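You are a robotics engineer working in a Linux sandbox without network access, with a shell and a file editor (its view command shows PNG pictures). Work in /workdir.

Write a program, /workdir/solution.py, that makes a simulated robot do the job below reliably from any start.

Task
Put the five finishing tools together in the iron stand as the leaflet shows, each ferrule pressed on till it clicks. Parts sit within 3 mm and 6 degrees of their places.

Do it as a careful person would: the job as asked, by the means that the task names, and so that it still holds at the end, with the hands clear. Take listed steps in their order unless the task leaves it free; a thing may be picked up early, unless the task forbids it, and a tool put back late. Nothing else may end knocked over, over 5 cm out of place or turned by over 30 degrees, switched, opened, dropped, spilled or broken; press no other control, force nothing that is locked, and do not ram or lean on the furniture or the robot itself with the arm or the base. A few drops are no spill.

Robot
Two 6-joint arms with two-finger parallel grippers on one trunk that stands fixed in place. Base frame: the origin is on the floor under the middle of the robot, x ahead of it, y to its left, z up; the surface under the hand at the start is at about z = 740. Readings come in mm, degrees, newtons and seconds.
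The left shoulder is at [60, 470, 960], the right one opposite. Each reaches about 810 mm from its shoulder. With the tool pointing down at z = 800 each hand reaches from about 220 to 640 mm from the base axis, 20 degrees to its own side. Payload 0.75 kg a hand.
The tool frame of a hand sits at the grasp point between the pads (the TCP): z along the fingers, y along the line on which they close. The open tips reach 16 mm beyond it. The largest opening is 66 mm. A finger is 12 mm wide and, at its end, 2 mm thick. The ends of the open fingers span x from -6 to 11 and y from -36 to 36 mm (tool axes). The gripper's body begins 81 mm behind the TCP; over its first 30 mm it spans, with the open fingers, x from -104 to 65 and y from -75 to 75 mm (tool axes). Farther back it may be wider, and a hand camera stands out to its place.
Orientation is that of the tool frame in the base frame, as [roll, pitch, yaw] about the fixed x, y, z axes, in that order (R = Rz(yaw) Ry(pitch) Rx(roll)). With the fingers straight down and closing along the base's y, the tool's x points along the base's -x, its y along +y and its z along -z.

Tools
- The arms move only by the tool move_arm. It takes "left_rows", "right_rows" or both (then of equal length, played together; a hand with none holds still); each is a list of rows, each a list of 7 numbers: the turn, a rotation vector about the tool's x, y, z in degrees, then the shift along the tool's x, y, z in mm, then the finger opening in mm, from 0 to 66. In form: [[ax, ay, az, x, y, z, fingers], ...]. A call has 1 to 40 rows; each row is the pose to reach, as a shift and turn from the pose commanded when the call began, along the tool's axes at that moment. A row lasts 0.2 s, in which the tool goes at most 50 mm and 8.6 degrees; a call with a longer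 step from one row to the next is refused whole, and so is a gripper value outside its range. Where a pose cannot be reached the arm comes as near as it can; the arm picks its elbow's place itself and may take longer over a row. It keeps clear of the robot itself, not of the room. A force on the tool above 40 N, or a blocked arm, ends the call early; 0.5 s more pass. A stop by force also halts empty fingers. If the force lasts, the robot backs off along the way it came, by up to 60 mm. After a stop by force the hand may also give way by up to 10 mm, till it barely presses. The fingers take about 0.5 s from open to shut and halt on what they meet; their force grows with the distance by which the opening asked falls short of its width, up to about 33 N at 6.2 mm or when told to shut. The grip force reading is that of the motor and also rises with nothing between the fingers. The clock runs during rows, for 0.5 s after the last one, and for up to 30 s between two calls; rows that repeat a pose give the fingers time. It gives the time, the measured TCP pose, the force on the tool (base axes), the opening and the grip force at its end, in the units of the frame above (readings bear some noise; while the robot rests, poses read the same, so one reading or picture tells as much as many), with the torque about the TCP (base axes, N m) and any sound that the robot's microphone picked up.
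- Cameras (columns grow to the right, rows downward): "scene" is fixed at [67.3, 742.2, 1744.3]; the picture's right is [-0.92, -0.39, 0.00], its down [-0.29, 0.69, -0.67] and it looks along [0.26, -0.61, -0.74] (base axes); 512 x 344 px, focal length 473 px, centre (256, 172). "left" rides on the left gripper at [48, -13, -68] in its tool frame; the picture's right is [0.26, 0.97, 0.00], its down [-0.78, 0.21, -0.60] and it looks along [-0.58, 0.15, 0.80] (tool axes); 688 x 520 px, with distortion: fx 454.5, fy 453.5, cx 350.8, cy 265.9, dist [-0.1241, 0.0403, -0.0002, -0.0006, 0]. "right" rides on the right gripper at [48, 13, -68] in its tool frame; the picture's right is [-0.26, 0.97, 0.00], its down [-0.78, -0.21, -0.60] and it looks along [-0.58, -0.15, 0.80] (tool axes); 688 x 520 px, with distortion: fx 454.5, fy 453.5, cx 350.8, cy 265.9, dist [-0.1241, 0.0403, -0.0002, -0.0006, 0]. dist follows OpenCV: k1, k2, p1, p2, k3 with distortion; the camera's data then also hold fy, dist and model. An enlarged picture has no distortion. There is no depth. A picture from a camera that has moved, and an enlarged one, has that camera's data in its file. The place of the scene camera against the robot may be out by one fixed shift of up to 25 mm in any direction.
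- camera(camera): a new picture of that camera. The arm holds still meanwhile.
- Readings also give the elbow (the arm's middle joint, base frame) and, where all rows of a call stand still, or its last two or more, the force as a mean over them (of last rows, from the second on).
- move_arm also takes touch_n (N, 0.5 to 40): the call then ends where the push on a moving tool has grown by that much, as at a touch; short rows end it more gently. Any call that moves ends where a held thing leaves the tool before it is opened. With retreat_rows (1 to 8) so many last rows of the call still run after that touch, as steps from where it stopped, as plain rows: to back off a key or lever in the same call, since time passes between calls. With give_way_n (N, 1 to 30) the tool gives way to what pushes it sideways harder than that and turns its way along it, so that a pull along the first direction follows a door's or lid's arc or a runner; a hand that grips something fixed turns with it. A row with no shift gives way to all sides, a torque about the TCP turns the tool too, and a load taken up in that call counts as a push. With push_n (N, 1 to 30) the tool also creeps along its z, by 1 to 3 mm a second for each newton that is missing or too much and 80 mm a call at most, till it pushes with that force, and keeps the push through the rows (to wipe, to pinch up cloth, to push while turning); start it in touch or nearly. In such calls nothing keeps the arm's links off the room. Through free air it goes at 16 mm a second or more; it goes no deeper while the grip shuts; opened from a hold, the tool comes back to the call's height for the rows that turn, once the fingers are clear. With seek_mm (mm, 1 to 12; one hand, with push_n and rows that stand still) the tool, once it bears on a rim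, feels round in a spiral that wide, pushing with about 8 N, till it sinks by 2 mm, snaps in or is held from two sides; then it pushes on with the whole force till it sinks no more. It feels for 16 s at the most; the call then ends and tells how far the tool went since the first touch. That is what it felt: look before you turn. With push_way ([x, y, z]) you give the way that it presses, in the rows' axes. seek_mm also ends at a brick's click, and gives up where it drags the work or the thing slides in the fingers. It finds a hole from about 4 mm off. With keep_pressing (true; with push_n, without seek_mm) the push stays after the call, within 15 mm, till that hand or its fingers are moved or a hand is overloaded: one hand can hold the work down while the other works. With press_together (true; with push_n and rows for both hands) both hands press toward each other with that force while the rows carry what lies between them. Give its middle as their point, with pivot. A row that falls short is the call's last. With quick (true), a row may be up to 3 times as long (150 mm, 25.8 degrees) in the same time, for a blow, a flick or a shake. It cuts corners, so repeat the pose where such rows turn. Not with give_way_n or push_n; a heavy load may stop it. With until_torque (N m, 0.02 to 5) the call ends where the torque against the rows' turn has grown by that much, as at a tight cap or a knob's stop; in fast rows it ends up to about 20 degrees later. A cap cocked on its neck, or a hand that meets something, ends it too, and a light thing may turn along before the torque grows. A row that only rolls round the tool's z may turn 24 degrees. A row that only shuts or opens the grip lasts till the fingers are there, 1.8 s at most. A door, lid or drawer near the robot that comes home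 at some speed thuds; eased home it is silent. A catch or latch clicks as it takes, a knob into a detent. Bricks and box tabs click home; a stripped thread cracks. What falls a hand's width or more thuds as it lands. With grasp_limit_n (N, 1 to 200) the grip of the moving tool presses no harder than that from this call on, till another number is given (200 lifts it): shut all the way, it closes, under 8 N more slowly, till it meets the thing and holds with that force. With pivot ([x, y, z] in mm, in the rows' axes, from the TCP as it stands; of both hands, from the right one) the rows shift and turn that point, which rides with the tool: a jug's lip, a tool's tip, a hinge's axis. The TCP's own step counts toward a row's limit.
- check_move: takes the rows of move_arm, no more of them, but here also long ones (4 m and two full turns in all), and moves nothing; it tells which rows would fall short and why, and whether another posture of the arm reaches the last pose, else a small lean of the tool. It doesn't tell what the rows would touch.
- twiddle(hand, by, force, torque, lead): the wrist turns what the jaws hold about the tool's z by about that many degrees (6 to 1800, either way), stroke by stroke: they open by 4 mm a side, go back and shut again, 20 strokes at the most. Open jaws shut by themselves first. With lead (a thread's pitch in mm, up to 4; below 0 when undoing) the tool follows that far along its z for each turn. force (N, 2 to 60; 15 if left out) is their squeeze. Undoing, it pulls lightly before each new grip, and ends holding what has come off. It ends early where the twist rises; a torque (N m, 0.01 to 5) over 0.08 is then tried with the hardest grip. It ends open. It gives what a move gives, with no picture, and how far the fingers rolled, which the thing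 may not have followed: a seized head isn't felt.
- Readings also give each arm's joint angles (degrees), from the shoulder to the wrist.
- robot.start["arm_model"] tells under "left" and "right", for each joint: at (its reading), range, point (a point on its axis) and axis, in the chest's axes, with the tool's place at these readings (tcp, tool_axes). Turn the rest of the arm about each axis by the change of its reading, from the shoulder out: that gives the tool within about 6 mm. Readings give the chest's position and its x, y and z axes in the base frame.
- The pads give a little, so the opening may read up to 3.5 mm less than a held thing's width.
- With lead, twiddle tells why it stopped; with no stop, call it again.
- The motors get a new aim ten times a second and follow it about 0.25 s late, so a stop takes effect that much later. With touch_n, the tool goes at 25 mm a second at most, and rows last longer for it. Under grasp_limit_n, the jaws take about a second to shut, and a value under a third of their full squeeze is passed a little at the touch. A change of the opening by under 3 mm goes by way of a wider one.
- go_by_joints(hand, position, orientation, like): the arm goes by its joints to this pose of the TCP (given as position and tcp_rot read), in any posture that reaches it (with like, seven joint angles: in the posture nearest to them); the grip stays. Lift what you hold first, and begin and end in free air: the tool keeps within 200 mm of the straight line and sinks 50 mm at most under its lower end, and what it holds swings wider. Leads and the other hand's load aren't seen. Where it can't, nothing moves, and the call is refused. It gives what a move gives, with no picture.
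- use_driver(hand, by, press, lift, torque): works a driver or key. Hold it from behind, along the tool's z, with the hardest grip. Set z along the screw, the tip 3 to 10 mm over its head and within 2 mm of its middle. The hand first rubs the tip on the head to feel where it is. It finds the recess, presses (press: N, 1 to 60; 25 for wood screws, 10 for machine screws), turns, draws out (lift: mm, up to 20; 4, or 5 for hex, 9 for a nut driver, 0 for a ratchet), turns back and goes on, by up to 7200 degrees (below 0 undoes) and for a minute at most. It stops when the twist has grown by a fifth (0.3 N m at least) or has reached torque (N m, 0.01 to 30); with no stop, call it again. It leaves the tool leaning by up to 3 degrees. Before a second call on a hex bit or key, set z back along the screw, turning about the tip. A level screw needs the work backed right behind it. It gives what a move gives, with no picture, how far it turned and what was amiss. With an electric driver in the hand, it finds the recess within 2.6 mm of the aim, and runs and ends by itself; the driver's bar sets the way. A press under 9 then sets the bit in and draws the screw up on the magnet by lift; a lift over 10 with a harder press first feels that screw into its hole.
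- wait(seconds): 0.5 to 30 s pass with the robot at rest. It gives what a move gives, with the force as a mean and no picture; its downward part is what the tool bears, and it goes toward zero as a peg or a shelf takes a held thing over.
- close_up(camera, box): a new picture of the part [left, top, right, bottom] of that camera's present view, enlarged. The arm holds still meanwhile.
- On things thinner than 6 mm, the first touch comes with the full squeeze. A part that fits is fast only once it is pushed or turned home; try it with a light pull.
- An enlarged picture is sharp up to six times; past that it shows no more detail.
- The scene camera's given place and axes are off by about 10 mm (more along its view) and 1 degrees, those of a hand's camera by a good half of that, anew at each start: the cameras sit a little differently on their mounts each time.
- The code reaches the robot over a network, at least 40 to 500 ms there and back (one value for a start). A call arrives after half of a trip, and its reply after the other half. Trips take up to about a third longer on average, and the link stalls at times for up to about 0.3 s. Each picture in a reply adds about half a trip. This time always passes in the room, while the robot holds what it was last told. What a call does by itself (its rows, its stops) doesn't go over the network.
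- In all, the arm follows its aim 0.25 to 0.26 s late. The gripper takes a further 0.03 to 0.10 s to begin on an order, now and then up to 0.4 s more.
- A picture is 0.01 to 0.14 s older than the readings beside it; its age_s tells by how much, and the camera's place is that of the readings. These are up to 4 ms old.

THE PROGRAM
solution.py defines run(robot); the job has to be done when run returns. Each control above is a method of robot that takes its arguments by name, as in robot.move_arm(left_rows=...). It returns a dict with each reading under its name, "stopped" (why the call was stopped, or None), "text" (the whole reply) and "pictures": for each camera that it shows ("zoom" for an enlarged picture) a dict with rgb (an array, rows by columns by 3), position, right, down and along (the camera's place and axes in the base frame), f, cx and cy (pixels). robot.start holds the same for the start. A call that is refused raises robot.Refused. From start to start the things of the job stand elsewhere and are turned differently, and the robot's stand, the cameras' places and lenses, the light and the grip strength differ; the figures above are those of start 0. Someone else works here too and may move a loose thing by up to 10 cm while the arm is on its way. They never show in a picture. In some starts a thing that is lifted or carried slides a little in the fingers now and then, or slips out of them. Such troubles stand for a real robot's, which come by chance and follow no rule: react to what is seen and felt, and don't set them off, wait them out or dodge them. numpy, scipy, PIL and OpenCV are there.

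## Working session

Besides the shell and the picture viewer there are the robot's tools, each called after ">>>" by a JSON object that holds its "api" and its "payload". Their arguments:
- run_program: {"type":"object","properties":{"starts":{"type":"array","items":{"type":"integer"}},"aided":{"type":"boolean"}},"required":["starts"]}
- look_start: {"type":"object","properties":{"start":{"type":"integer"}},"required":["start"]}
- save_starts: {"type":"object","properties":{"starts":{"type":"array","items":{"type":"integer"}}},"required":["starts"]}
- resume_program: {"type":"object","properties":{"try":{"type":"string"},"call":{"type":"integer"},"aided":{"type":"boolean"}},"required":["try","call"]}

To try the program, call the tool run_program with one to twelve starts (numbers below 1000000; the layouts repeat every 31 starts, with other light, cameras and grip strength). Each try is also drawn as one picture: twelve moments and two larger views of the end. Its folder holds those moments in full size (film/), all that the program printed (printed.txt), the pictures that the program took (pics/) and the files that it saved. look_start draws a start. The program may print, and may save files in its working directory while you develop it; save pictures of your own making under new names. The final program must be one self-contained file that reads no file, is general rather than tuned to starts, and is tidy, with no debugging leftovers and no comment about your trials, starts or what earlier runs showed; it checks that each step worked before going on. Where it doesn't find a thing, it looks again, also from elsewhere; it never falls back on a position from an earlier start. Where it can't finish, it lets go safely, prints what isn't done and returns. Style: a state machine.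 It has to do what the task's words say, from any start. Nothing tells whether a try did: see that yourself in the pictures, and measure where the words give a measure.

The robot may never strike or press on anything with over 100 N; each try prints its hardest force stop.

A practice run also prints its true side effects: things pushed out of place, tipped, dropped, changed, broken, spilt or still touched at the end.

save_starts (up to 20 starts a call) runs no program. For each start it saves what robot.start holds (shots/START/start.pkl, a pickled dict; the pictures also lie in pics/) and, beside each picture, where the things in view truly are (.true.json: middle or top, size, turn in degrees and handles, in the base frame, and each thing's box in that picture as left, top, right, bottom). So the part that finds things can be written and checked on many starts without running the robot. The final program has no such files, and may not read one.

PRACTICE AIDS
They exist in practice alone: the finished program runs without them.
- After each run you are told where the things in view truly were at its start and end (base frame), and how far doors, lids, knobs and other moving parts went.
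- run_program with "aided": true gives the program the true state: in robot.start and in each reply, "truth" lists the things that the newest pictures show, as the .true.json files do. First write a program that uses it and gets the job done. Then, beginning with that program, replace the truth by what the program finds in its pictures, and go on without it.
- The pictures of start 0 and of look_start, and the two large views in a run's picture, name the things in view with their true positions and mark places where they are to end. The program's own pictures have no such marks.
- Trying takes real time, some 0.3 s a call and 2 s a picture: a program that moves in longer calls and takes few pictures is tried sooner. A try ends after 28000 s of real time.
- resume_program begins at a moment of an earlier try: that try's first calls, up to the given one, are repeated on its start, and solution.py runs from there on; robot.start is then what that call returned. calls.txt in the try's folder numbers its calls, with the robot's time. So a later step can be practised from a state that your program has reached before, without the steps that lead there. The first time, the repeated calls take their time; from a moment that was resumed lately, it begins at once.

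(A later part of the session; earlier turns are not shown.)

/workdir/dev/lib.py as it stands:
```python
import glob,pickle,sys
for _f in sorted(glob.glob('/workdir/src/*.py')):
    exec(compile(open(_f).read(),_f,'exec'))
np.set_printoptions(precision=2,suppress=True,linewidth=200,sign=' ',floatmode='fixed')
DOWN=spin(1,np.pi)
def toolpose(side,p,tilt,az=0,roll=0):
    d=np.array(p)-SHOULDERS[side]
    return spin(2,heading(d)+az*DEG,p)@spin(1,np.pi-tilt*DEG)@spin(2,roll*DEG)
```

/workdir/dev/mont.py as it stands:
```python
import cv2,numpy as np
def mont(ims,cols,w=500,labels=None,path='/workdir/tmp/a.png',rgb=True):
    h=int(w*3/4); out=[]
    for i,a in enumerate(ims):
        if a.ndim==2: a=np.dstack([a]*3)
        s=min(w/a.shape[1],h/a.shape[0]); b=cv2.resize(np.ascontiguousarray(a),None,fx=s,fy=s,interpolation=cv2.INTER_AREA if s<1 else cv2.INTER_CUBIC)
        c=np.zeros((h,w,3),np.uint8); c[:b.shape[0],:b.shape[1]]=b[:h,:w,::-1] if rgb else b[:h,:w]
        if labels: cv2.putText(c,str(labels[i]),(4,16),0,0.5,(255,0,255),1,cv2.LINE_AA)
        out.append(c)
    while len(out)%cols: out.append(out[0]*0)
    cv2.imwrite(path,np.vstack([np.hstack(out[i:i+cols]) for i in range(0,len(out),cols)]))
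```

```bash
cd /workdir; cat dev/summ.sh; cat dev/f.sh; . dev/f.sh; f 026_start20 150 260 200 | head -120
```

```text
#!/bin/bash
# usage: summ.sh RUNNUMBER [pattern]
cd /workdir
for d in runs/$1_start*; do echo "== ${d#runs/} $(grep -h 'END ' $d/log.txt | grep -v MEND | cut -c1-70) | dips $(grep -c ' dip ' $d/log.txt) relay $(grep -c RELAY $d/log.txt) search $(grep -c SEARCH $d/log.txt) tang $(grep -c 'PICK.* w6 ' $d/log.txt)"; grep -h "${2:-MISHAP\|CRASH\|CAPPED\|SHOVE\|MEND\|STOPPED\|REFUSED\|DOUBT}" $d/log.txt | sed 's/ t[0-9]* c[0-9]*\]/]/' | cut -c1-${3:-90} | head -${4:-12}; done
f () 
{ 
    awk -v a=$2 -v b=$3 '{n=substr($1,2)+0} n>=a && n<=b' runs/$1/log.txt | sed 's/ t[0-9]* c[0-9]*\]/]/' | cut -c1-${4:-130}
}
[152]   steer 1.6 10 [-0.4  0.8 -1.4 -2.5 -2.0 -0.1]
[153]   dip [-2.2  2.3 -1.5]
[154]   press 3.5 went 0.3 [-0.3  0.4  1.8 -3.0 -2.4 -0.1] F [-13.7  16.4   4.5]
[155]   lift [-1.7  1.4  1.1]
[156]  pic46 wide l stan:1.00/0.0 red*:0.79/0.8 star:0.84/0.0 ring:0.70/0.0
[166]   steer 1.6 10 [-0.6  0.5 -1.1 -2.3 -2.1 -1.2]
[167]   dip [ 3.8 -1.1  1.2]
[168]   press 3.5 went 0.2 [-1.0  0.9 -1.0 -2.3 -1.8 -1.1] F [-6.6  7.1  2.8]
[169]   lift [ 4.2 -1.2  1.1]
[170]  pic47 wide l stan:0.99/0.0 red*:0.80/0.6 star:0.84/0.1 ring:0.69/0.0
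[180]   steer 1.7 10 [-0.2  0.2 -0.0 -2.6 -2.1  0.8]
[181]   dip [-1.5 -3.0  1.5]
[182]   press 3.5 went 0.2 [-0.4  0.9 -1.3 -2.2 -2.0  0.8] F [-6.5  6.1  3.0]
[183]   lift [-0.8 -4.4  1.8]
[184]  pic48 wide l stan:0.97/0.1 red*:0.78/0.2 star:0.83/0.0 ring:0.70/0.0
[194]   steer 1.8 10 [-0.3  0.4 -1.6 -2.6 -2.4  0.6]
[195]   dip [1.2 1.6 1.5]
[196]   press 3.5 went -1.3 [-1.6  1.3 -2.8 -2.4 -1.9  1.2] F [ 1.3 -0.8  2.2]
[197]   lift [1.8 0.4 2.1]
[198]  pic49 wide l stan:0.99/0.1 red*:0.81/0.5 star:0.85/0.0 ring:0.70/0.0
[208]   steer 1.8 10 [-0.1 -0.1 -0.5 -2.8 -2.4  3.2]
[209]   dip [-2.5 -1.6  1.8]
[210]   press 3.5 went -0.2 [-1.0  1.3 -2.0 -2.2 -2.0  3.0] F [-6.8  5.6  3.0]
[211]   lift [-0.8 -2.8  2.3]
[211] MISHAP fit the part does not go in
[211] RECOVER 
[213] WEIGH_UP 
[214]  pic50 wide l red*:0.78/0.3 star:0.85/0.0 ring:0.74/0.0
[214]   turn cost 0.2 lean 48 cant -0 pinch at [-0.1  1.3 56.5]
[214] FIT the red tool's handle
[216]  pic51 wide l red*:0.76/0.4 bar:0.63/0.8 star:0.81/0.1 ring:0.70/0.0
[220]  pic52 wide l red*:0.76/0.6 bar:0.70/0.3 star:0.78/0.0 ring:0.67/0.0
[221]   steer 0.4 1 [-0.5  0.1 -0.7  0.3  0.2 -0.4]
[222]   dip [ 0.6 -0.8  0.2]
[223]   press 3.5 went -0.4 [-0.5  0.6 -0.6 -0.6  0.9 -0.3] F [-5.9  5.7  2.9]
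[224]   lift [ 0.9 -1.1  0.8]
[225]  pic53 wide l red*:0.76/0.3 bar:0.71/0.2 star:0.77/0.0 ring:0.68/0.0
[227]   steer 0.7 2 [ 0.2 -0.7  1.3 -0.5 -0.2 -0.8]
[228]   dip [-0.3  0.4  0.2]
[229]   press 3.5 went 0.1 [-0.1  0.4 -0.1 -0.3 -0.4 -0.6] F [-13.3   9.1   4.9]
[230]   lift [ 0.4 -0.3  0.6]
[231]  pic54 wide l red*:0.75/1.6 bar:0.72/0.4 star:0.78/0.0 ring:0.73/0.0
[231]   steer 0.9 0 [ 0.3 -1.4  1.4 -1.6 -0.7 -0.6]
[232]   dip [-0.5  0.4  0.6]
[233]   press 3.5 went 0.1 [ 0.0  0.4 -0.5 -1.2 -0.9 -0.5] F [-13.6  11.5   6.6]
[234]   lift [-0.3  0.0  0.5]
[235]  pic55 wide l red*:0.72/1.0 bar:0.73/0.3 star:0.75/0.0 ring:0.71/0.0
[235]   steer 0.9 0 [ 1.2 -0.7  1.4 -1.6 -0.8 -0.3]
[236]   dip [-0.5 -0.2  1.3]
[237]   press 3.5 went -0.1 [-0.5  0.5 -1.4 -0.9 -0.7 -0.3] F [ 0.1 -0.9  4.3]
[238]   lift [ 0.9 -1.5  3.9]
[239]  pic56 wide l red*:0.70/3.2 bar:0.70/0.2 star:0.77/0.0 ring:0.72/0.0
[240]   steer 1.0 1 [-0.6 -0.2 -0.1 -1.7 -0.8 -1.2]
[241]   dip [2.1 0.3 0.9]
[242]   press 3.5 went -0.7 [-0.8  0.8 -1.6 -1.4 -0.9 -1.5] F [ 3.0 -2.4  3.4]
[243]   lift [ 3.4 -1.1  4.7]
[244]  pic57 wide l red*:0.67/0.4 bar:0.73/0.1 star:0.75/0.0 ring:0.70/0.0
[247]   steer 0.8 3 [ 0.0  0.7 -0.6 -1.2 -1.1 -0.2]
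[248]   dip [-1.3 -2.8  1.2]
[249]   press 3.5 went 0.1 [-1.0  1.3 -1.2 -0.9 -1.2 -0.3] F [-11.7   9.4   5.2]
[250]   lift [-0.6 -4.2  1.3]
[251]  pic58 wide l red*:0.69/0.6 bar:0.70/0.1 star:0.78/0.0 ring:0.73/0.0
[253]   steer 1.0 2 [-0.2  1.3 -0.5 -0.9 -1.7  1.2]
[254]   dip [-1.3  0.9 -0.1]
[255]   press 3.5 went 1.0 [-0.6  0.3  1.1 -2.3 -0.5  2.1] F [ 1.1 -0.6 -0.1]
[256]   lift [-0.0 -0.3  1.6]
[257]  pic59 wide l red*:0.66/1.9 bar:0.70/0.0 star:0.80/0.0 ring:0.74/0.0
```

```bash
cd /workdir; wc -l src/*.py; cat src/k_job.py
```

```text
   109 src/a_math.py
    87 src/b_shape.py
   147 src/c_view.py
   161 src/d_arm.py
   193 src/e_models.py
   199 src/f_belief.py
   260 src/g_fit.py
   393 src/h_find.py
   377 src/i_plan.py
   320 src/j_skill.py
   426 src/k_job.py
  2672 total
# ---------------------------------------------------------------------------------------------------------------------
# The job, as a state machine: each state does its work and returns the next one
# ---------------------------------------------------------------------------------------------------------------------

# The leaflet's steps. A slot is a kind of part and the number of a socket.
STEPS = [[(HANDLE, k) for k in range(5)], [(FERRULE, k) for k in range(5)],
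         *[[(HEADS[TOOLS[k][1]], k) for k in group] for group in ((0, 1, 2), (3, 4))]]
SLOTS = [slot for step in STEPS for slot in step]
SURVEY = [[(470, 70), (480, 230), (560, 130), (570, 320), (460, 410), (320, 380), (310, 220), (310, 60)],
          [(470, 40), (310, -30), (320, -210), (470, -210), (600, -230), (570, -60)]]
MOST_STATES, MOST_MISHAPS, MOST_SEARCHES, MOST_SHOVES, MOST_MENDS, MOST_REVIEWS = 700, 40, 3, 8, 5, 6


def slot_name(kind, k):
    return f"the {TOOLS[k][0]} tool's {kind.name}"


def suits(part, slot):
    return part.kind is slot[0] and (part.kind is not HANDLE or part.colour == COLOURS[slot[1]])


class Job(Worker):
    def __init__(self, robot):
        super().__init__(robot)
        self.fitted = {}                            # the part in each slot that is filled
        self.mends = dict.fromkeys(SLOTS, 0)
        self.shots = []                             # the pictures that the chart is carved from
        self.reachable = set()                      # the parts that are known not to get out of reach
        self.part = self.pick = self.source = None  # the part at hand, its grasp and where it lay
        self.slot = self.turn = None                # where it is to go, and in which of the turns that look alike
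        self.mishaps = self.searches = self.shoves = self.reviews = self.stand_doubts = 0

    def run(self):
        state = self.begin
        for _ in range(MOST_STATES):
            try:
                state = state()
            except (Mishap, self.robot.Refused):
                self.mishaps += 1
                state = self.recover if self.mishaps <= MOST_MISHAPS else None
            if state is None:
                break
        self.finish()

    # What belongs where

    def planned_place(self, kind, k):
        height = HANDLE.seat + (kind.seat if kind is not HANDLE else 0)
        return self.world.stand.pose @ pose(None, (SOCKETS[k], 0, height))

    def bearers(self, kind, k):
        """The fitted parts under a slot, from the bottom up."""
        return [self.fitted[slot] for slot in SLOTS[:SLOTS.index((kind, k))] if slot[1] == k and slot in self.fitted]

    def place(self, kind, k):
        """Where a part belongs, given where the top of its bearer is."""
        T = self.planned_place(kind, k)
        for bearer in self.bearers(kind, k)[-1:]:
            T[:2, 3] = apply(bearer.pose, 2 * bearer.kind.shape.middle)[:2]
        return T

    def goal(self):
        return self.place(*self.slot) @ self.turn

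    def loose(self):
        return [thing for thing in self.world.things if thing.loose]

    def candidates(self, slot):
        return sorted((part for part in self.loose() if suits(part, slot)), key=lambda part: not part.certain)

    def open_slots(self):
        return [slot for slot in SLOTS if slot not in self.fitted]

    def missing(self):
        slots = self.open_slots()
        ferrules = sum(kind is FERRULE for kind, _ in slots)
        return [slot for slot in slots
                if sum(part.certain for part in self.candidates(slot)) < (ferrules if slot[0] is FERRULE else 1)]

    # Finding

    def begin(self):
        for hand in self.hands:
            hand.jump(PARKED)
        return self.survey

    def survey_view(self, thorough=False):
        shot = self.look(thorough)
        for head in [thing for thing in self.loose() if thing.kind.name in HEADS and thing.close_looks < 2 + thorough]:
            if head in self.world.things and shot.plainly_shows(head):
                self.study(head)
        return shot.shed()

    def survey(self):
        """Looks over the whole table with both hands, and charts it."""
        shots = []
        for hand, spots in zip(self.hands, SURVEY):
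            self.use(hand)
            for spot in spots:
                q, cost = plan_view(hand, self.obstacles(), np.r_[spot, TABLE], 330, -UP)
                if np.isfinite(cost):
                    self.travel(q)
                    shots.append(self.survey_view())
        self.shots = shots
        self.world.draw_chart(shots)
        return self.find_stand

    def find_stand(self):
        """Makes sure of the stand and of the end at which its label is."""
        world = self.world
        for attempt in range(12):
            if world.stand_known:
                world.anchor()
                return self.choose
            if world.stand:
                side = 1 if attempt % 2 else -1
                point = apply(world.stand.pose, [85 * side, 24 * side, 20])
                found = self.go_to_view(point, 260 + 10 * attempt, -UP - side * world.stand.pose[:3, 1])
            else:
                found = self.go_to_view(np.array([430 + 90 * (attempt % 2), 300 - 80 * (attempt // 2), TABLE]), 380)
            if found:
                self.look()
        return None

    def search_views(self):
        """Where to look for missing parts: at doubtful ones, round where one was last known to be, then all over."""
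        kinds = [thing.kind for thing in self.world.things]
        for thing in self.loose():
            if not thing.certain or thing.kind.name in HEADS and kinds.count(thing.kind) > 1:
                yield thing.middle, 220, -UP
                yield thing.middle, 220, -UP - 0.7 * thing.pose[:3, 2] * [1, 1, 0] + [0.2, 0.2, 0]
        if self.hint is not None:
            for step in ((0, 0), (0, 110), (-110, 0), (0, -110), (90, 0)):
                yield np.r_[self.hint[:2] + step, TABLE], 280, -UP
        slant = 0.35 * rz(2.1 * self.searches)[0]
        for spot in itertools.chain(*SURVEY):
            yield np.r_[spot, TABLE] - 90 * slant, 300, slant - UP

    def search(self):
        self.searches += 1
        shots = []
        for view in self.search_views():
            if self.missing() and self.go_to_view(*view):
                shots.append(self.survey_view(thorough=True))
        if not self.fitted:
            self.world.draw_chart(self.shots + shots)
        if not self.missing():
            self.searches = 0
        return self.choose

    # Choosing

    def best_pick(self, part, fits=NO_FIT, obstacles=None, count=3000):
        obstacles = obstacles or self.obstacles(part)
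        if part.kind is FERRULE and part.pose[2, 2] < 0.5:      # either end of a lying one may become its top
            twins = [Thing(FERRULE, part.pose @ T) for T in (np.eye(4), pose(rx(np.pi), 2 * FERRULE.shape.middle))]
            part.local = min(twins, key=lambda twin: Pick(self.hands, obstacles, twin, fits, count).cost).pose
        return Pick(self.hands, obstacles, part, fits, count + self.mishaps)

    def fitting_costs(self, slot, obstacles):
        return [fitting_costs(hand, obstacles, slot[0], self.place(*slot)) for hand in self.hands]

    def take(self, part, pick, slot=None):
        self.part, self.pick, self.slot = part, pick, slot if pick.width == part.kind.width else None
        return self.pick_up

    def choose(self):
        """Chooses the next part of the leaflet's present step, and the grasp for it."""
        world, slots = self.world, self.open_slots()
        if not slots:
            return self.review
        if not world.stand_known:
            return self.find_stand
        step = next([slot for slot in step if slot in slots] for step in STEPS if set(step) & set(slots))
        ready = [slot for slot in step if self.candidates(slot)]
        if self.missing() and self.searches < MOST_SEARCHES + 2 * (not ready):
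            return self.search
        if not ready:
            return None
        state = self.fetch_early() if step[0][0] is HANDLE else None
        if state:
            return state
        options = []
        for slot in ready[:1] if step[0][0] is FERRULE else ready:
            fits = self.fitting_costs(slot, self.obstacles())
            for part in self.candidates(slot):
                pick = self.best_pick(part, fits)
                options.append((pick.cost + 1.5 * (pick.hand is not self.hand), part, pick, slot))
                if options[-1][0] < 6:
                    return self.take(part, pick, slot)
        cost, part, pick, slot = min(options, key=lambda option: option[0])
        return self.take(part, pick, slot) if cost < 16 else self.work_free(part, slot)

    def fetch_early(self):
        """Takes up a part that will be out of reach once the tools stand in the way."""
        tools = [Thing(kind, self.planned_place(kind, k)) for kind, k in STEPS[0] + STEPS[2]]
        for part in self.loose():
            if part.kind is not HANDLE and part.certain and part not in self.reachable:
                stays = [thing for thing in self.world.things if thing.kind is not HANDLE and thing is not part]
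                later = Obstacles(stays + tools[:5 if part.kind is FERRULE else 8], self.world.chart)
                if part.relays < 2 and self.best_pick(part, obstacles=later).cost > 15 + 4 * part.relays:
                    state = self.work_free(part, None)
                    if state:
                        return state
                self.reachable.add(part)
        return None

    def work_free(self, part, slot):
        """Takes up a part that is hard to get at, or first a neighbour that is in the way, or pushes it aside."""
        pick = self.best_pick(part, count=12000)
        hardship = pick.cost - 4 * part.relays
        for other in sorted(self.loose(), key=lambda other: norm(other.middle - part.middle))[1:4]:
            if hardship > 18 and other.relays < 3 and norm(other.middle - part.middle) < 140:
                without = self.best_pick(part, obstacles=self.obstacles(part, other), count=12000)
                if without.cost < min(pick.cost - 5, 35) and self.best_pick(other).cost < min(pick.cost, 35):
                    return self.take(other, self.best_pick(other))
        if hardship + 2 * len(part.failed_grips) > 25 and self.shoves < MOST_SHOVES:
            shove = Shove(self.hands, self.obstacles(part), part, 30000 + self.shoves)
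            if shove.cost < hardship - 3:
                self.part, self.pick, self.slot = part, shove, None
                return self.shove
        return self.take(part, pick, slot) if pick.cost < HOPELESS else None

    # Handling

    def pick_up(self):
        self.turn = None
        self.source = self.grip(self.part, self.pick)
        self.rise(8, 35)
        return self.weigh_up

    def shove(self):
        self.shoves, self.searches = self.shoves + 1, 0
        self.push_aside(self.part, self.pick)
        self.look()
        return self.choose

    def weigh_up(self):
        """Sees how the part lies in the hand, and whether it can be fitted so."""
        part = self.part
        if part.kind.name in HEADS:
            self.study(part)
        else:
            self.look()
        return self.fit if self.choose_turn() < 7 + 5 * part.relays else self.relay

    def choose_turn(self):
        """Chooses in which of its like turns the held part is best fitted, and tells the cost of that."""
        part = self.part
        if not self.slot or not suits(part, self.slot):
            return np.inf
        turns = alike(part.kind, np.eye(4))
        tools = self.place(*self.slot) @ turns @ inv(part.local)
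        costs = gripping_cost(self.hand, self.obstacles(), tools, part.kind.width, 0.0)
        self.turn = turns[costs.argmin()]
        return costs.min() + max(blindness(self.hand, part.kind, inv(part.local)) - 2.5, 0)

    def relay(self):
        """Sets the part down where it can be taken up better, unless it can be fitted as well straight away."""
        part, now = self.part, self.obstacles()
        things = [thing for thing in self.world.things if not thing.holder]
        later = Obstacles(things + [Thing(HANDLE, self.planned_place(*slot)) for slot in STEPS[0]], self.world.chart)
        slot = next(slot for slot in self.open_slots() + SLOTS if suits(part, slot))
        cost, rest = plan_relay(self.hands, self.hand, now, later, part.kind, inv(part.local),
                                self.fitting_costs(slot, now))
        if self.choose_turn() < cost + 3:
            return self.fit
        part.relays, self.turn = part.relays + 1, None
        self.set_down(self.source if rest is None else rest)
        self.look()
        return self.choose

    def fit(self):
        """Carries the part over its place and enters it."""
        part = self.part
        self.travel(self.hand.joints(shifted(self.goal(), (part.kind.depth + 20) * UP) @ inv(part.local)))
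        if not (self.look().fits.get(self.world.stand) or self.fitted or self.stand_doubts):
            return self.doubt_stand
        self.enter(self.goal)
        return self.seat

    def doubt_stand(self):
        """Looks whether the empty stand is still where it was. If not, puts the part back and finds it anew."""
        stand = self.world.stand
        self.stand_doubts += 1
        for aside in (-70, 70):
            if self.go_to_view(stand.middle + [aside, 0, 0], 360) and self.look().fits.get(stand):
                return self.fit
        self.turn = None
        self.set_down(self.source)
        self.world.forget(stand)
        return self.choose

    def depth(self):
        """How deep the held part is in its place, or over it; minus infinity where it is elsewhere."""
        off = None if self.turn is None else (self.part.pose - self.goal())[:3, 3]
        return self.part.kind.depth - off[2] if off is not None and norm(off[:2]) < 6 else -np.inf

    def seat(self):
        self.push_home(self.goal)
        if self.depth() < self.part.kind.safe_depth and not self.part.clicked:
            raise Mishap("the part sticks")
        return self.release

    def release(self):
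        """Leaves the part in its place. All but a ferrule sink home by their own weight."""
        part, goal, left = self.part, self.goal(), self.part.kind.depth - self.depth()
        T = pose(turn_onto(part.pose[:3, 2], goal[:3, 2]) @ part.pose[:3, :3], goal[:3, 3])
        proud = part.kind is FERRULE and not part.clicked
        self.fitted[self.slot], self.turn = part, None
        self.let_go(shifted(T, proud * np.clip(left, 0, 10) * UP), 6 if proud or left > 2.5 else 1.5, fitted=True)
        return self.check

    # Checking

    def fault(self, slot):
        """What is amiss with a fitted part, if anything."""
        part = self.fitted[slot]
        off = inv(self.planned_place(*slot)) @ part.pose
        if norm(off[:2, 3]) > 5 or off[2, 2] < 0.98 or off[2, 3] > part.kind.depth - 1:
            return "out"
        if not part.clicked if part.kind is FERRULE else off[2, 3] > 3:
            return "high"
        if part.kind.fold and abs(wrap(heading(off[:2, 0]), 2 * np.pi / part.kind.fold)) > 3 * DEG:
            return "turned"
        return None

    def check(self):
        """Looks whether the part sits as it should."""
        slot = self.slot
        part = self.fitted[slot]
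        seen = self.look().fits.get(part)
        if part.kind is not HANDLE:
            seen = self.look_closely(part.middle, 40).fits.get(part) or seen
        for side in (-0.6, 0.6, 0):
            if not seen and self.go_to_view(part.middle, 200, side * self.world.stand.pose[:3, 1] - UP):
                seen = self.look().fits.get(part) or self.look_closely(part.middle, 45).fits.get(part)
        fault = self.fault(slot) if seen else "out"
        if fault == "out":
            self.hint = part.middle
            self.world.forget(self.fitted.pop(slot))
        elif fault and self.mends[slot] < MOST_MENDS:
            return self.mend
        return self.choose

    def mend(self):
        """Takes a fitted part again where it sits, to push it home or to turn it right."""
        slot = self.slot
        part = self.part = self.fitted[slot]
        self.mends[slot] += 1
        places = alike(part.kind, self.place(*slot))
        goal = places[np.trace(inv(part.pose) @ places, axis1=1, axis2=2).argmax()]
        obstacles, grasps = self.obstacles(part, *self.bearers(*slot)), part.kind.grasps.reshape(-1, 4, 4)
        costs = np.array([sum(gripping_cost(hand, obstacles, T @ grasps, part.kind.width, 0) for T in (part.pose, goal))
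                          + blindness(hand, part.kind, grasps) + part.kind.fouling.ravel() for hand in self.hands])
        costs += aversion(part, part.pose @ grasps)
        if not np.isfinite(costs.min()):
            return self.choose
        which, best = np.unravel_index(costs.argmin(), costs.shape)
        width = part.kind.width
        self.grip(part, SimpleNamespace(hand=self.hands[which], grasp=grasps[best], width=width, span=width))
        del self.fitted[slot]
        self.turn = inv(self.place(*slot)) @ goal
        self.look_closely(part.middle, 36)
        lifted = shifted(self.goal(), UP * max(part.kind.depth - self.depth(), 1.5))
        if part.kind.fold:
            self.steer(lifted @ inv(part.local), part.local[:3, 3], np.diag(1 / tolerance(1.2, 1.5, 2, 1)), 6)
        return self.seat

    def review(self):
        """Looks over all five tools once more."""
        self.reviews += 1
        for slot in SLOTS[-5:]:
            head = self.fitted[slot]
            if self.go_to_view(head.middle, 200):
                self.look()
                self.look_closely(head.middle, 40)
            if (head.misses > 1 or self.fault(slot)) and self.mends[slot] < MOST_MENDS and self.reviews < MOST_REVIEWS:
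                self.slot = slot
                return self.check
        return None

    # When things go wrong

    def recover(self):
        """Gets clear after a mishap and takes stock."""
        hand, part, world = self.hand, self.hand.load, self.world
        if part and self.depth() > (-25 if hand.slipped else part.kind.safe_depth):
            return self.release
        if hand.slipped:
            self.hint, hand.load = part.middle, None
            world.forget(part)
        elif part:
            part.troubles += 1
            self.rise(8, 35)
            self.slot = self.slot if part.troubles % 2 else None
            return self.weigh_up
        if hand.opening < 10:
            self.verify(hand.set_fingers(30))
        self.back_off()
        self.look()
        for thing in self.loose():
            if thing.misses > 1:
                world.forget(thing)
        return self.check if self.slot in self.fitted else self.choose if self.shots else self.survey

    def finish(self):
        """Lets go of whatever is held, takes the hands clear and tells what is not done."""
        for _ in range(3):
            try:
                if self.hand.load and self.depth() > self.part.kind.safe_depth:
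                    self.release()
                elif self.hand.load and not self.hand.slipped:
                    self.set_down(self.source)
                self.hand.load = None
                self.travel(PARKED)
                break
            except (Mishap, self.robot.Refused):
                continue
        undone = [slot_name(*slot) for slot in SLOTS if slot not in self.fitted or self.fault(slot)]
        if undone:
            print("Not done:", ", ".join(undone))


def run(robot):
    Job(robot).run()
```

```bash
cd /workdir; cat src/j_skill.py
```

```text
# ---------------------------------------------------------------------------------------------------------------------
# Skills: looking, travelling, picking up, setting down and fitting, with one hand at a time
# ---------------------------------------------------------------------------------------------------------------------

class Mishap(Exception):
    """Something went otherwise than planned, so the job takes stock anew."""


ROUGH, FAIR = tolerance(2, 2.5, 3, 4), tolerance(0.9, 0.8, 1.8, 2.5)
HOVER, DIP, MOST_DIPS = 2.9, 4.2, 12        # a part is lined up so high over a mouth, then aimed so deep below it


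def excess(error):
    """The largest share of a weighted miss: aside, in height, in tilt or in turn."""
    return max(norm(error[:2]), abs(error[2]), norm(error[3:5]), abs(error[5]))


def squared(kind, tool, T):
    """The pose that a part at T takes when the fingers shut on it: centred between them, and square to them."""
    local = inv(tool) @ T
    axis = local[:3, 2]
    grip = local[:3, 3] + axis * np.clip((PINCH - local[:3, 3]) @ axis, 0, 2 * kind.shape.middle[2])
    return tool @ pose(turn_onto(axis, unit(axis * [1, 0, 1])), grip * [1, 0, 1]) @ pose(None, -grip) @ local


def likeliest_spot(misses, capture):
    """How far aside of its believed place a mouth is best sought, given the spots at which dips have missed it."""
    spots = np.dstack(np.meshgrid(*[np.linspace(-3, 3, 31) * capture] * 2))
    chance = (1 + (norm(spots) / (0.8 * capture)) ** 2) ** -2.5
    for miss in misses:
        chance *= 1 - 0.7 * np.exp(-(norm(spots - miss) / capture) ** 4)
    return np.r_[spots.reshape(-1, 2)[cv2.GaussianBlur(chance, (0, 0), 4).argmax()], 0]


class Worker:
    def __init__(self, robot):
        self.robot = robot
        self.world = World(robot)
        self.hands = self.world.hands
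        self.hand = self.hands[0]
        self.hint = None            # where something was last known to be before it went missing

    def obstacles(self, *without):
        return Obstacles([thing for thing in self.world.things if not thing.holder and thing not in without],
                         self.world.chart)

    # Looking

    def look(self, thorough=False):
        side = self.hand.side
        shot = self.world.digest(self.hand, self.robot.camera(camera=side)["pictures"][side])
        self.world.discover(shot, thorough)
        return shot

    def look_closely(self, point, radius):
        """Takes an enlarged picture of so many mm round a point, as far as that is in view."""
        hand, lens = self.hand, self.hand.lens
        point = apply(inv(hand.camera()), point)
        half = np.clip(radius * lens.focal[0] / max(point[2], 40) / lens.size[1], 0.09, 0.4) * lens.size
        middle = np.clip(lens.project(point), half, lens.size - half)
        box = np.rint([*middle - half, *middle + half]).astype(int).tolist()
        return self.world.digest(hand, self.robot.close_up(camera=hand.side, box=box)["pictures"]["zoom"])

    def study(self, head):
        """Looks closely at a head to tell its motif. Tells whether it is still taken to be what it was."""
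        kind = head.kind
        shot = self.look_closely(head.middle, 36)
        if head in self.world.things:
            self.world.identify(shot, head)
        return head in self.world.things and head.kind is kind

    def go_to_view(self, point, distance, toward=-UP):
        """Brings the camera of the handier hand to where it sees a point. Tells whether one could."""
        obstacles = self.obstacles()
        hands = [self.hand] if self.hand.load else self.hands
        views = [(*plan_view(hand, obstacles, point, distance, unit(toward)), hand) for hand in hands]
        q, cost, hand = min(views, key=lambda view: view[1] + 1.0 * (view[2] is not self.hand))
        if np.isfinite(cost):
            self.use(hand)
            self.travel(q, None if hand.load else OPEN)
        return np.isfinite(cost)

    # Moving

    def verify(self, done):
        """Raises a mishap where a move was stopped or the load is gone."""
        hand = self.hand
        if not done:
            hand.regain(10 * (hand.tool()[2, :3] if hand.load else -UP))
            raise Mishap("the move was stopped")
        if hand.slipped:
            raise Mishap("the part slipped out")

    def use(self, hand):
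        if hand is not self.hand:
            self.travel(PARKED)
            self.hand = hand

    def travel(self, q, opening=None):
        hand = self.hand
        balls = gripper_balls(max(hand.width, opening or 0))
        if hand.load:
            balls = np.r_[balls, load_balls(hand.load.kind, hand.load.local)]
        path = plan_path(hand, self.obstacles(), q, balls) if within_limits(q) else None
        if path is None:
            raise Mishap("there is no way")
        legs = [[via] for via, before in zip(path, [hand.q, *path]) if norm(via - before) > 1e-6]
        if opening is not None and len(legs) > 1 and opening != hand.opening:
            self.verify(hand.follow(legs[:1]))
            legs = legs[1:]
        hand.opening = hand.opening if opening is None else opening
        self.verify(hand.follow(legs))

    def glide(self, tool):
        """Goes straight to a tool pose near by."""
        start = self.hand.tool()
        path = self.hand.joints(np.array([nudged(start, gap(start, tool) * share) for share in (1 / 3, 2 / 3, 1)]))
        if not within_limits(path, -2 * DEG).all():
            raise Mishap("that is out of reach")
        self.verify(self.hand.follow([path], 12))

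    def miss(self, tool, point):
        """The nudge about a point (tool frame) that would bring the tool to a pose."""
        return gap(self.hand.tool() @ pose(None, point), tool @ pose(None, point))

    def steer(self, tool, point, weights, tries):
        """Nudges the tool till its weighted miss of a pose is small."""
        hand, distances = self.hand, []
        for _ in range(tries):
            error = weights @ self.miss(tool, point)
            if excess(error) < 1:
                return
            distances.append(norm(self.miss(tool, point)[:3]))
            if len(distances) > 2 and min(distances[-3:]) > max(5, 0.7 * distances[-3]):
                hand.trim = np.zeros(6)
                raise Mishap("the hand is held up")
            self.verify(hand.nudge(cheapest_change(weights @ hand.motion(apply(hand.tool(), point)), error)))

    def approach(self, tool, point, way, stations, tolerances=ROUGH):
        """Closes in on a tool pose along a direction, making good the miss at each of some distances short of it."""
        for left in stations:
            via = shifted(tool, -way * left)
            if norm(self.miss(via, point)[:3]) > 7:
                self.glide(via)
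            self.steer(via, point, np.diag(1 / (ROUGH if left else tolerances)), 4 if left else 10)

    def back_off(self):
        start = self.hand.tool()
        for distance in (7, 20, BACK_OFF):
            if within_limits(self.hand.joints(backed(start, distance))):
                self.glide(backed(start, distance))

    def rise(self, *heights):
        start = self.hand.tool()
        for height in heights:
            if within_limits(self.hand.joints(shifted(start, height * UP))):
                self.glide(shifted(start, height * UP))

    # Picking up and setting down

    def room_at(self, tool, obstacles, opening):
        """The room that is left at a tool pose and on the way to it."""
        way = np.array([backed(tool, distance) for distance in (0, 10, 22, 37)])
        return obstacles.room(way, gripper_balls(opening)).min()

    def widest(self, tool, part, narrowest):
        """As wide an opening as leaves room."""
        obstacles, lowest = self.obstacles(part), headroom(tool, gripper_balls(0)) - 1
        for opening in narrowest + np.array([12, 8, 4]):
            if self.room_at(tool, obstacles, opening) > 3 and headroom(tool, gripper_balls(opening)) > lowest:
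                return opening
        return narrowest

    def confirm(self, part, grasp, planned):
        """Looks whether a part is still where its grasp was planned."""
        self.hint = part.middle
        if not (self.look().fits.get(part) or self.look_closely(part.middle, 45).fits.get(part)):
            part.misses += 1
            raise Mishap("the part is not to be seen")
        drift = gap(planned, part.pose @ grasp)
        if norm(drift[:3]) > 5 or norm(drift[3:]) > 7 * DEG:
            part.failed_grips = part.failed_grips[:-1]
            raise Mishap("the part has moved")

    def grip(self, part, pick):
        """Goes to a part, makes sure that it is still there and shuts the fingers on it. Tells where it was."""
        self.use(pick.hand)
        hand, kind, planned = self.hand, part.kind, part.pose @ pick.grasp
        part.failed_grips.append(planned)
        opening = self.widest(planned, part, pick.span + 6)
        room = self.room_at(planned, self.obstacles(part), opening)
        self.travel(hand.joints(backed(planned, BACK_OFF)), opening)
        self.confirm(part, pick.grasp, planned)
        if kind.name in HEADS and part.loose and not self.study(part):
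            raise Mishap("it is another head")
        clear = np.clip(22 - apply(inv(pick.grasp), kind.shape.corners)[:, 2].min(), 8, BACK_OFF)
        self.approach(part.pose @ pick.grasp, PINCH, planned[:3, 2], [clear])
        self.confirm(part, pick.grasp, planned)
        tool = part.pose @ pick.grasp
        if self.room_at(tool, self.obstacles(part), opening) < min(room, 0) - 4:
            raise Mishap("something is in the way")
        tool = shifted(tool, UP * max(0, 0.3 - headroom(tool, gripper_balls(pick.width))))
        stations = [left for left in (18, 5) if left < clear - 4] + [0]
        self.approach(tool, PINCH, tool[:3, 2], stations, kind.grip_tolerance)
        self.verify(hand.set_fingers(0))
        if abs(hand.width + 1.5 - pick.width) > min(3.5, 0.4 * pick.width):
            self.verify(hand.set_fingers(opening))
            raise Mishap("the fingers missed the part")
        hand.load, source = part, part.pose
        self.world.put(part, squared(kind, hand.tool(), source), 1.5, holder=hand)
        return source

    def push_aside(self, part, shove):
        """Slides a part over the table with the shut fingers."""
        self.use(shove.hand)
        hand, planned = self.hand, part.pose @ shove.grasp
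        self.travel(hand.joints(backed(planned, BACK_OFF)), 30)
        self.look()
        start = part.pose @ shove.grasp
        if part.misses or norm(gap(planned, start)[:3]) > 5:
            raise Mishap("the part has moved")
        self.verify(hand.set_fingers(1))
        self.approach(start, PINCH, start[:3, 2], [25, 8, 0], FAIR)
        self.hint = apply(shove.result, part.kind.shape.middle)
        self.world.forget(part)
        way = unit(shove.stroke)
        self.approach(shifted(start, shove.stroke), PINCH, way, np.arange(0, norm(shove.stroke), 6)[::-1])
        self.glide(shifted(hand.tool(), 4 * (UP - way)))
        self.back_off()
        self.verify(hand.set_fingers(30))

    def let_go(self, T, give, fitted=False):
        hand, part = self.hand, self.hand.load
        opening = self.widest(hand.tool(), part, hand.width + 7.5)
        hand.load = None
        self.world.put(part, T, give, fitted=fitted)
        self.hint = part.middle
        self.verify(hand.set_fingers(opening))
        self.back_off()

    def set_down(self, rest):
        """Lowers the held part onto the table till it goes no farther, and lets go of it."""
        hand, part = self.hand, self.hand.load
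        tool = lambda: rest @ inv(part.local)
        off = lambda: part.middle - apply(rest, part.kind.shape.middle)
        self.travel(hand.joints(shifted(tool(), 22 * UP)))
        self.look()
        low = min(headroom(tool(), gripper_balls(hand.width)), 0)
        self.approach(shifted(tool(), -low * UP), apply(part.local, part.kind.shape.middle), -UP, (8, 2.5))
        for _ in range(3):
            if off()[2] + low < -0.5 or self.press(tool(), off()[2] + low + 1.5, FAIR) < 0.5:
                break
        self.let_go(shifted(rest, off() * [1, 1, 0]), 2.5)

    def press(self, tool, step, tolerances):
        """Pushes the held part down by a step, on the upright line through a tool pose. Tells how far it went."""
        hand, part = self.hand, self.hand.load
        before = part.pose[2, 3]
        error = self.miss(tool, part.local[:3, 3])
        error[2] = -step
        J = hand.motion(part.pose[:3, 3])
        self.verify(hand.nudge(cheapest_change(J / tolerances[:, None], error / tolerances), False))
        return before - part.pose[2, 3]

    # Fitting

    def look_at_joint(self, mouth):
        """Looks how the held part stands to the mouth that it is to enter."""
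        part = self.hand.load
        radius = 22 if part.kind is FERRULE else 40
        if part.kind is HANDLE or not self.look_closely(mouth[:3, 3] + 0.3 * radius * UP, radius).fits.get(part):
            self.look()
        if part.misses > 2:
            raise Mishap("the held part is not to be seen")

    def enter(self, place):
        """Lines the held part up just over its place and dips it, time and again, till it goes in."""
        hand, part = self.hand, self.hand.load
        kind = part.kind
        tolerances = tolerance(0.22 + 0.44 * kind.capture, 1.9, 2, 2.5 if kind.fold else 15)
        mouth = lambda: place() @ pose(None, kind.depth * UP)
        tool = lambda shift: shifted(mouth(), shift) @ inv(part.local)
        off = lambda: (part.pose - mouth())[:3, 3]
        self.approach(tool(0 * UP), part.local[:3, 3], -UP, [11])
        if kind is FERRULE:
            self.look_at_joint(mouth())
        self.approach(tool(0 * UP), part.local[:3, 3], -UP, [5])
        misses = []
        for _ in range(MOST_DIPS):
            self.look_at_joint(mouth())
            aside = likeliest_spot(misses, kind.capture)
            dip = hand.motion(part.pose[:3, 3])[:3, 1]          # the shoulder alone dips the most steadily
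            weights = np.diag(1 / tolerances)
            weights[:2, 2] = -dip[:2] / dip[2] / tolerances[:2]
            self.steer(tool(aside + dip / dip[2] * HOVER), part.local[:3, 3], weights, 10)
            self.verify(hand.nudge(np.eye(6)[1] * -(off()[2] + DIP) / dip[2], False))
            spot = off()[:2]
            if off()[2] > -2 and (norm(spot - aside[:2]) < 1.3 * kind.capture or abs(off()[2]) > 1):
                self.press(tool(np.r_[spot, 0]), 3.5, tolerances / [1, 1, 2, 1, 1, 1])
            if off()[2] < -2:
                return
            misses.append(spot)
            self.verify(hand.nudge(np.eye(6)[1] * (HOVER + 0.5 - off()[2]) / dip[2], False))
        raise Mishap("the part does not go in")

    def push_home(self, place):
        """Pushes the held part down till it sits, and a ferrule till it has clicked."""
        hand, part = self.hand, self.hand.load
        tolerances = tolerance(0.6, 0.8, 1.2, 0.8 if part.kind.fold else 8)
        left = lambda: (part.pose - place())[2, 3]
        extra, clicks = 0.0, hand.clicks
        for _ in range(16):
            went = self.press(place() @ inv(part.local), np.clip(left() + 2.5, 2.5, 5) + extra, tolerances)
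            part.clicked |= hand.clicks > clicks
            extra += 2 * (went < 0.7)
            sits = part.clicked if part.kind is FERRULE else left() < 2 and went < 0.7
            if sits or extra > 8 or left() < -3:
                break
        self.verify(hand.nudge(np.zeros(6), False))
        part.clicked |= hand.clicks > clicks
```

```bash
cd /workdir; . dev/f.sh; f 026_start20 60 152 170; echo ...; f 026_start20 257 330 170
```

```text
[60]  pic30 wide r tria*:0.70/0.9 ferr:0.88/0.0
[64]   press 4.5 went 1.9 [-0.3  1.1 -1.1  0.3 -0.0  0.1] F [-4.2 -5.6  7.4]
[65]   press 2.5 went 0.1 [-0.3  1.1 -1.0  0.3 -0.0  0.1] F [-1.1 -0.6  2.8]
[71]  pic31 wide r tria:0.57/3.6 ferr:0.84/0.0 ferr:0.94/0.0
[71] CHOOSE 
[71] PICK red handle[384.1 209.7 785.0] left cost 0.1 w24 lean 41 cant 0 slot
[74]  pic32 wide l gree:0.84/0.0 red:0.90/0.0
[76]  pic33 wide l gree:0.92/0.1 red:0.88/0.2 bar:0.62/3.2
[79]   steer 0.4 1 [-0.4 -0.2 -0.4 -1.3 -0.1  0.1]
[81]   width 22.6
[83] WEIGH_UP 
[84]  pic34 wide l gree:0.84/0.0 red*:0.61/1.5
[84]   turn cost 0.0 lean 42 cant -0 pinch at [-0.1  2.6 56.3]
[84] FIT the red tool's handle
[86]  pic35 wide l red*:0.54/1.1 star:0.83/0.1 ring:0.76/0.1
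[86] DOUBT_STAND 
[88]  pic36 wide l stan:0.89/0.0 red*:0.71/0.7 star:0.60/0.1 cros:0.77/0.1 ring:0.75/0.2 ferr:0.83/0.1 ferr:0.94/0.1
[88] FIT the red tool's handle
[90]  pic37 wide l red*:0.57/0.6 star:0.83/0.0 ring:0.75/0.0
[94]  pic38 wide l stan:1.00/0.0 red*:0.59/0.3 star:0.83/0.3 ring:0.71/0.3
[95]   steer 0.8 1 [ 0.9 -0.3 -0.3 -0.1 -0.4  0.2]
[96]   dip [-0.0 -0.5 -0.4]
[97]   press 3.5 went -0.1 [-0.4  0.4  0.3  0.0 -0.2  0.2] F [ 1.4 -2.0  4.6]
[98]   lift [-0.9  0.1 -0.8]
[99]  pic39 wide l stan:0.96/0.0 red*:0.59/1.6 star:0.84/0.1 ring:0.70/0.0
[100]   steer 0.7 1 [-0.7  0.1  1.2 -0.8 -0.6  0.2]
[101]   dip [ 1.1 -0.1  0.2]
[102]   press 3.5 went 0.1 [-1.1  1.0 -0.2 -0.6 -0.4  0.2] F [-8.9 11.2  5.0]
[103]   lift [ 2.0 -0.9  0.5]
[104]  pic40 wide l stan:0.97/0.2 red*:0.56/1.3 star:0.83/0.0 ring:0.72/0.0
[109]   steer 0.5 5 [-0.3  0.7 -0.8 -0.8 -0.5  0.1]
[110]   dip [-0.3  0.5 -0.4]
[111]   press 3.5 went -0.0 [-0.0  0.1  0.3 -1.1 -0.7  0.1] F [-8.4 10.7  4.8]
[112]   lift [ 0.2 -0.2  3.8]
[113]  pic41 wide l stan:0.99/0.0 red*:0.57/0.4 star:0.82/0.0 ring:0.72/0.0
[113]   steer 0.7 0 [-0.5 -0.4 -1.3 -1.1 -0.7  0.1]
[114]   dip [-0.4  0.6  0.6]
[115]   press 3.5 went 1.2 [-0.6  0.6  0.5 -1.2 -0.7  0.1] F [-3.5  5.1  3.2]
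[116]   lift [-0.2  0.2  0.1]
[117]  pic42 wide l stan:0.97/0.1 red*:0.58/1.5 star:0.82/0.0 ring:0.70/0.0
[118]   steer 0.9 1 [-0.1  0.5 -1.5 -1.2 -1.3 -0.0]
[119]   dip [ 0.6 -2.9  2.8]
[120]   press 3.5 went -0.0 [-0.8  0.8 -2.8 -0.6 -0.8 -0.0] F [-3.1  2.0  3.4]
[121]   lift [ 1.1 -4.6  2.6]
[122]  pic43 wide l stan:0.94/0.2 red*:0.57/2.3 star:0.83/0.2 ring:0.65/0.0
[124]   steer 0.9 2 [ 0.1  0.7  1.3 -1.2 -1.4 -0.2]
[125]   dip [-1.5 -0.3  0.2]
[126]   press 3.5 went -0.0 [-0.2  0.1 -0.2 -1.4 -1.4 -0.2] F [ 2.1 -1.8  3.0]
[127]   lift [-0.9 -1.4  3.3]
[128]  pic44 wide l stan:0.99/0.1 red*:0.68/1.2 star:0.83/0.1 ring:0.70/0.0
[138]   steer 1.2 10 [ 0.4  0.1  0.9 -1.6 -1.8 -1.5]
[139]   dip [1.2 1.5 0.7]
[140]   press 3.5 went -0.2 [ 0.5  0.8 -0.9 -1.6 -1.8 -1.2] F [-8.1  8.5  4.2]
[141]   lift [0.1 1.7 0.9]
[142]  pic45 wide l stan:1.00/0.1 red*:0.76/0.3 star:0.82/0.1 ring:0.69/0.0
[152]   steer 1.6 10 [-0.4  0.8 -1.4 -2.5 -2.0 -0.1]
...
[257]  pic59 wide l red*:0.66/1.9 bar:0.70/0.0 star:0.80/0.0 ring:0.74/0.0
[267]   steer 1.6 10 [ 1.4 -0.4  0.0 -3.0 -1.2  2.4]
[268]   dip [ 0.2  1.9 -0.0]
[269]   press 3.5 went -0.1 [-0.6  1.1 -0.1 -2.4 -1.2  2.2] F [ 2.2 -1.2  4.8]
[270]   lift [ 0.6  1.1 -0.4]
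[271]  pic60 wide l red*:0.64/2.0 bar:0.67/0.1 star:0.80/0.0 ring:0.73/0.0
[281]   steer 1.3 10 [ 1.5 -0.3  0.4 -2.3 -1.0  2.5]
[282]   dip [ 0.2 -2.9  1.0]
[283]   press 3.5 went -0.1 [-0.5  1.1 -1.1 -2.0 -1.4  2.7] F [-12.7   9.7   6.9]
[284]   lift [ 0.7 -4.1  1.2]
[285]  pic61 wide l red*:0.59/0.4 bar:0.72/0.0 star:0.78/0.0 ring:0.74/0.0
[287]   steer 0.9 2 [-0.8  0.2 -0.8 -1.2 -1.3  3.7]
[288]   dip [3.4 0.2 0.5]
[289]   press 3.5 went -0.2 [-1.1  1.2 -0.7 -2.3 -0.3  3.9] F [10.7 -7.3 -0.4]
[290]   lift [ 3.7 -1.6  1.5]
[291]  pic62 wide l red*:0.60/0.8 bar:0.71/0.2 star:0.78/0.0 ring:0.72/0.0
[301]   steer 1.3 10 [ 0.6  1.6 -1.5 -2.2 -0.9  7.0]
[302]   dip [-3.1 -1.2  1.7]
[303]   press 3.5 went 0.1 [-0.4  1.2 -1.6 -1.8 -1.2  6.8] F [-12.7  11.1   6.0]
[304]   lift [-1.8 -2.8  2.1]
[305]  pic63 wide l red*:0.59/0.4 bar:0.69/0.0 star:0.76/0.0
[307]   steer 1.0 2 [-0.8 -0.1 -1.2 -1.5 -1.3  7.3]
[308]   dip [-0.9  3.4 -5.2]
[308] SEAT depth 5.2
[309]   press 5.0 went 7.3 [  0.3  -1.3 -11.4  -1.2  -1.5   7.6] F [-10.7   8.4   5.3]
[310]   press 5.0 went 4.3 [ 0.2 -0.3 -7.2 -1.0 -0.4  8.8] F [-1.2  1.9  4.6]
[311]   press 5.0 went 0.3 [-0.0  0.6 -6.9 -0.7 -0.6  8.6] F [-15.4  13.5   8.8]
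[312]   press 7.0 went 0.4 [ 0.1  1.2 -6.5 -0.4 -0.8  8.5] F [-16.5  14.8  11.4]
[313]   press 9.0 went 0.4 [-0.5  2.1 -6.1  0.1 -0.9  8.5] F [-19.3  16.0  11.8]
[314]   press 11.0 went 0.4 [-0.7  2.6 -5.8  0.4 -0.8  8.5] F [-17.7  15.5  13.4]
[315]   press 13.0 went 0.5 [-1.2  2.9 -5.2  0.6 -0.6  8.6] F [-12.2  11.4  14.0]
[316] RELEASE depth 18.3
[321] CHECK 
[322]  pic64 wide l stan:0.96/0.0 red^:0.66/0.6 bar:0.73/0.1 star:0.68/0.1
[322]   fault the red tool's handle None [ 0.2  0.1 -0.6] tilt 2.8
[322] CHOOSE 
[322] PICK yellow handle[731.3 368.7 785.0] left cost 0.1 w24 lean 33 cant 0 slot
[325]  pic65 wide l blue:0.76/0.3 yell:0.84/0.1
[327]  pic66 wide l blue:0.73/0.1 yell:0.82/0.0
[330]   steer 0.9 1 [ 1.4 -0.1  1.8 -0.3  0.5  0.4]
```

```bash
cd /workdir; cat dev/snap.py; ls runs/026_start20/snap | head -5; OMP_NUM_THREADS=1 python dev/snap.py 026_start20 34 38 44 63
```

```text
import sys,os,pickle,glob
sys.path.insert(0,'/workdir/dev')
from lib import *
from mont import mont
import lib
KINDS={'stand':STAND,'handle':HANDLE,'ferrule':FERRULE,**HEADS}
class U(pickle.Unpickler):
    def persistent_load(s,p):
        if p[0]=='kind': return KINDS[p[1]]
        if p[0]=='class': return getattr(lib,p[1])
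        if p[0]=='chart':
            c=Chart()
            if s.chart:
                z=np.load(s.dir+'/chart.npz'); c.clutter=z['clutter']; c.wall=z['wall'].astype(np.float32); old=Chart.carve; Chart.carve=staticmethod(lambda _:(c.clutter,c.wall<=0)); c=Chart([1]); Chart.carve=staticmethod(old)
            return c
        return None
_blank=Chart()
def load(run,n,chart=False):
    d=(glob.glob(f'/workdir/runs/{run}')+glob.glob(f'/workdir/tmp/{run}'))[0]
    u=U(open(f'{d}/snap/{n}.pkl','rb')); u.dir=d; u.chart=chart
    w,h,data=u.load(); data['rgb']=cv2.imdecode(data['png'],1)
    for t in w.things:
        for k,v in vars(Thing(STAND,np.eye(4))).items(): vars(t).setdefault(k,v)
    return w,h,data
def draw(shot,things,scale=1,gam=.7):
    im=cv2.resize((255*(shot.picture.rgb/255.)**gam).astype(np.uint8),None,fx=scale,fy=scale,interpolation=cv2.INTER_CUBIC)
    shot.settle()
    for t in things:
        X,u,n=shot.outline(t.kind.shape,t.pose,shot.screens(t,t.pose))
        for a in u: cv2.circle(im,tuple(int(v) for v in np.round(((a+.5)*scale-.5)*8)),8,(0,255,255) if not t.holder else (255,0,255),-1,cv2.LINE_AA,3)
    return im
def view(run,n,scale=1):
    w,h,d=load(run,n); sh=w.digest(h,d)
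    return draw(sh,w.things+[sh.fingers],scale)
if __name__=='__main__':
    ns=sys.argv[2:]
    mont([view(sys.argv[1],n) for n in ns],min(2,len(ns)) if len(ns)<5 else 3,688 if len(ns)<5 else 560,ns)
1.pkl
10.pkl
100.pkl
101.pkl
102.pkl
```

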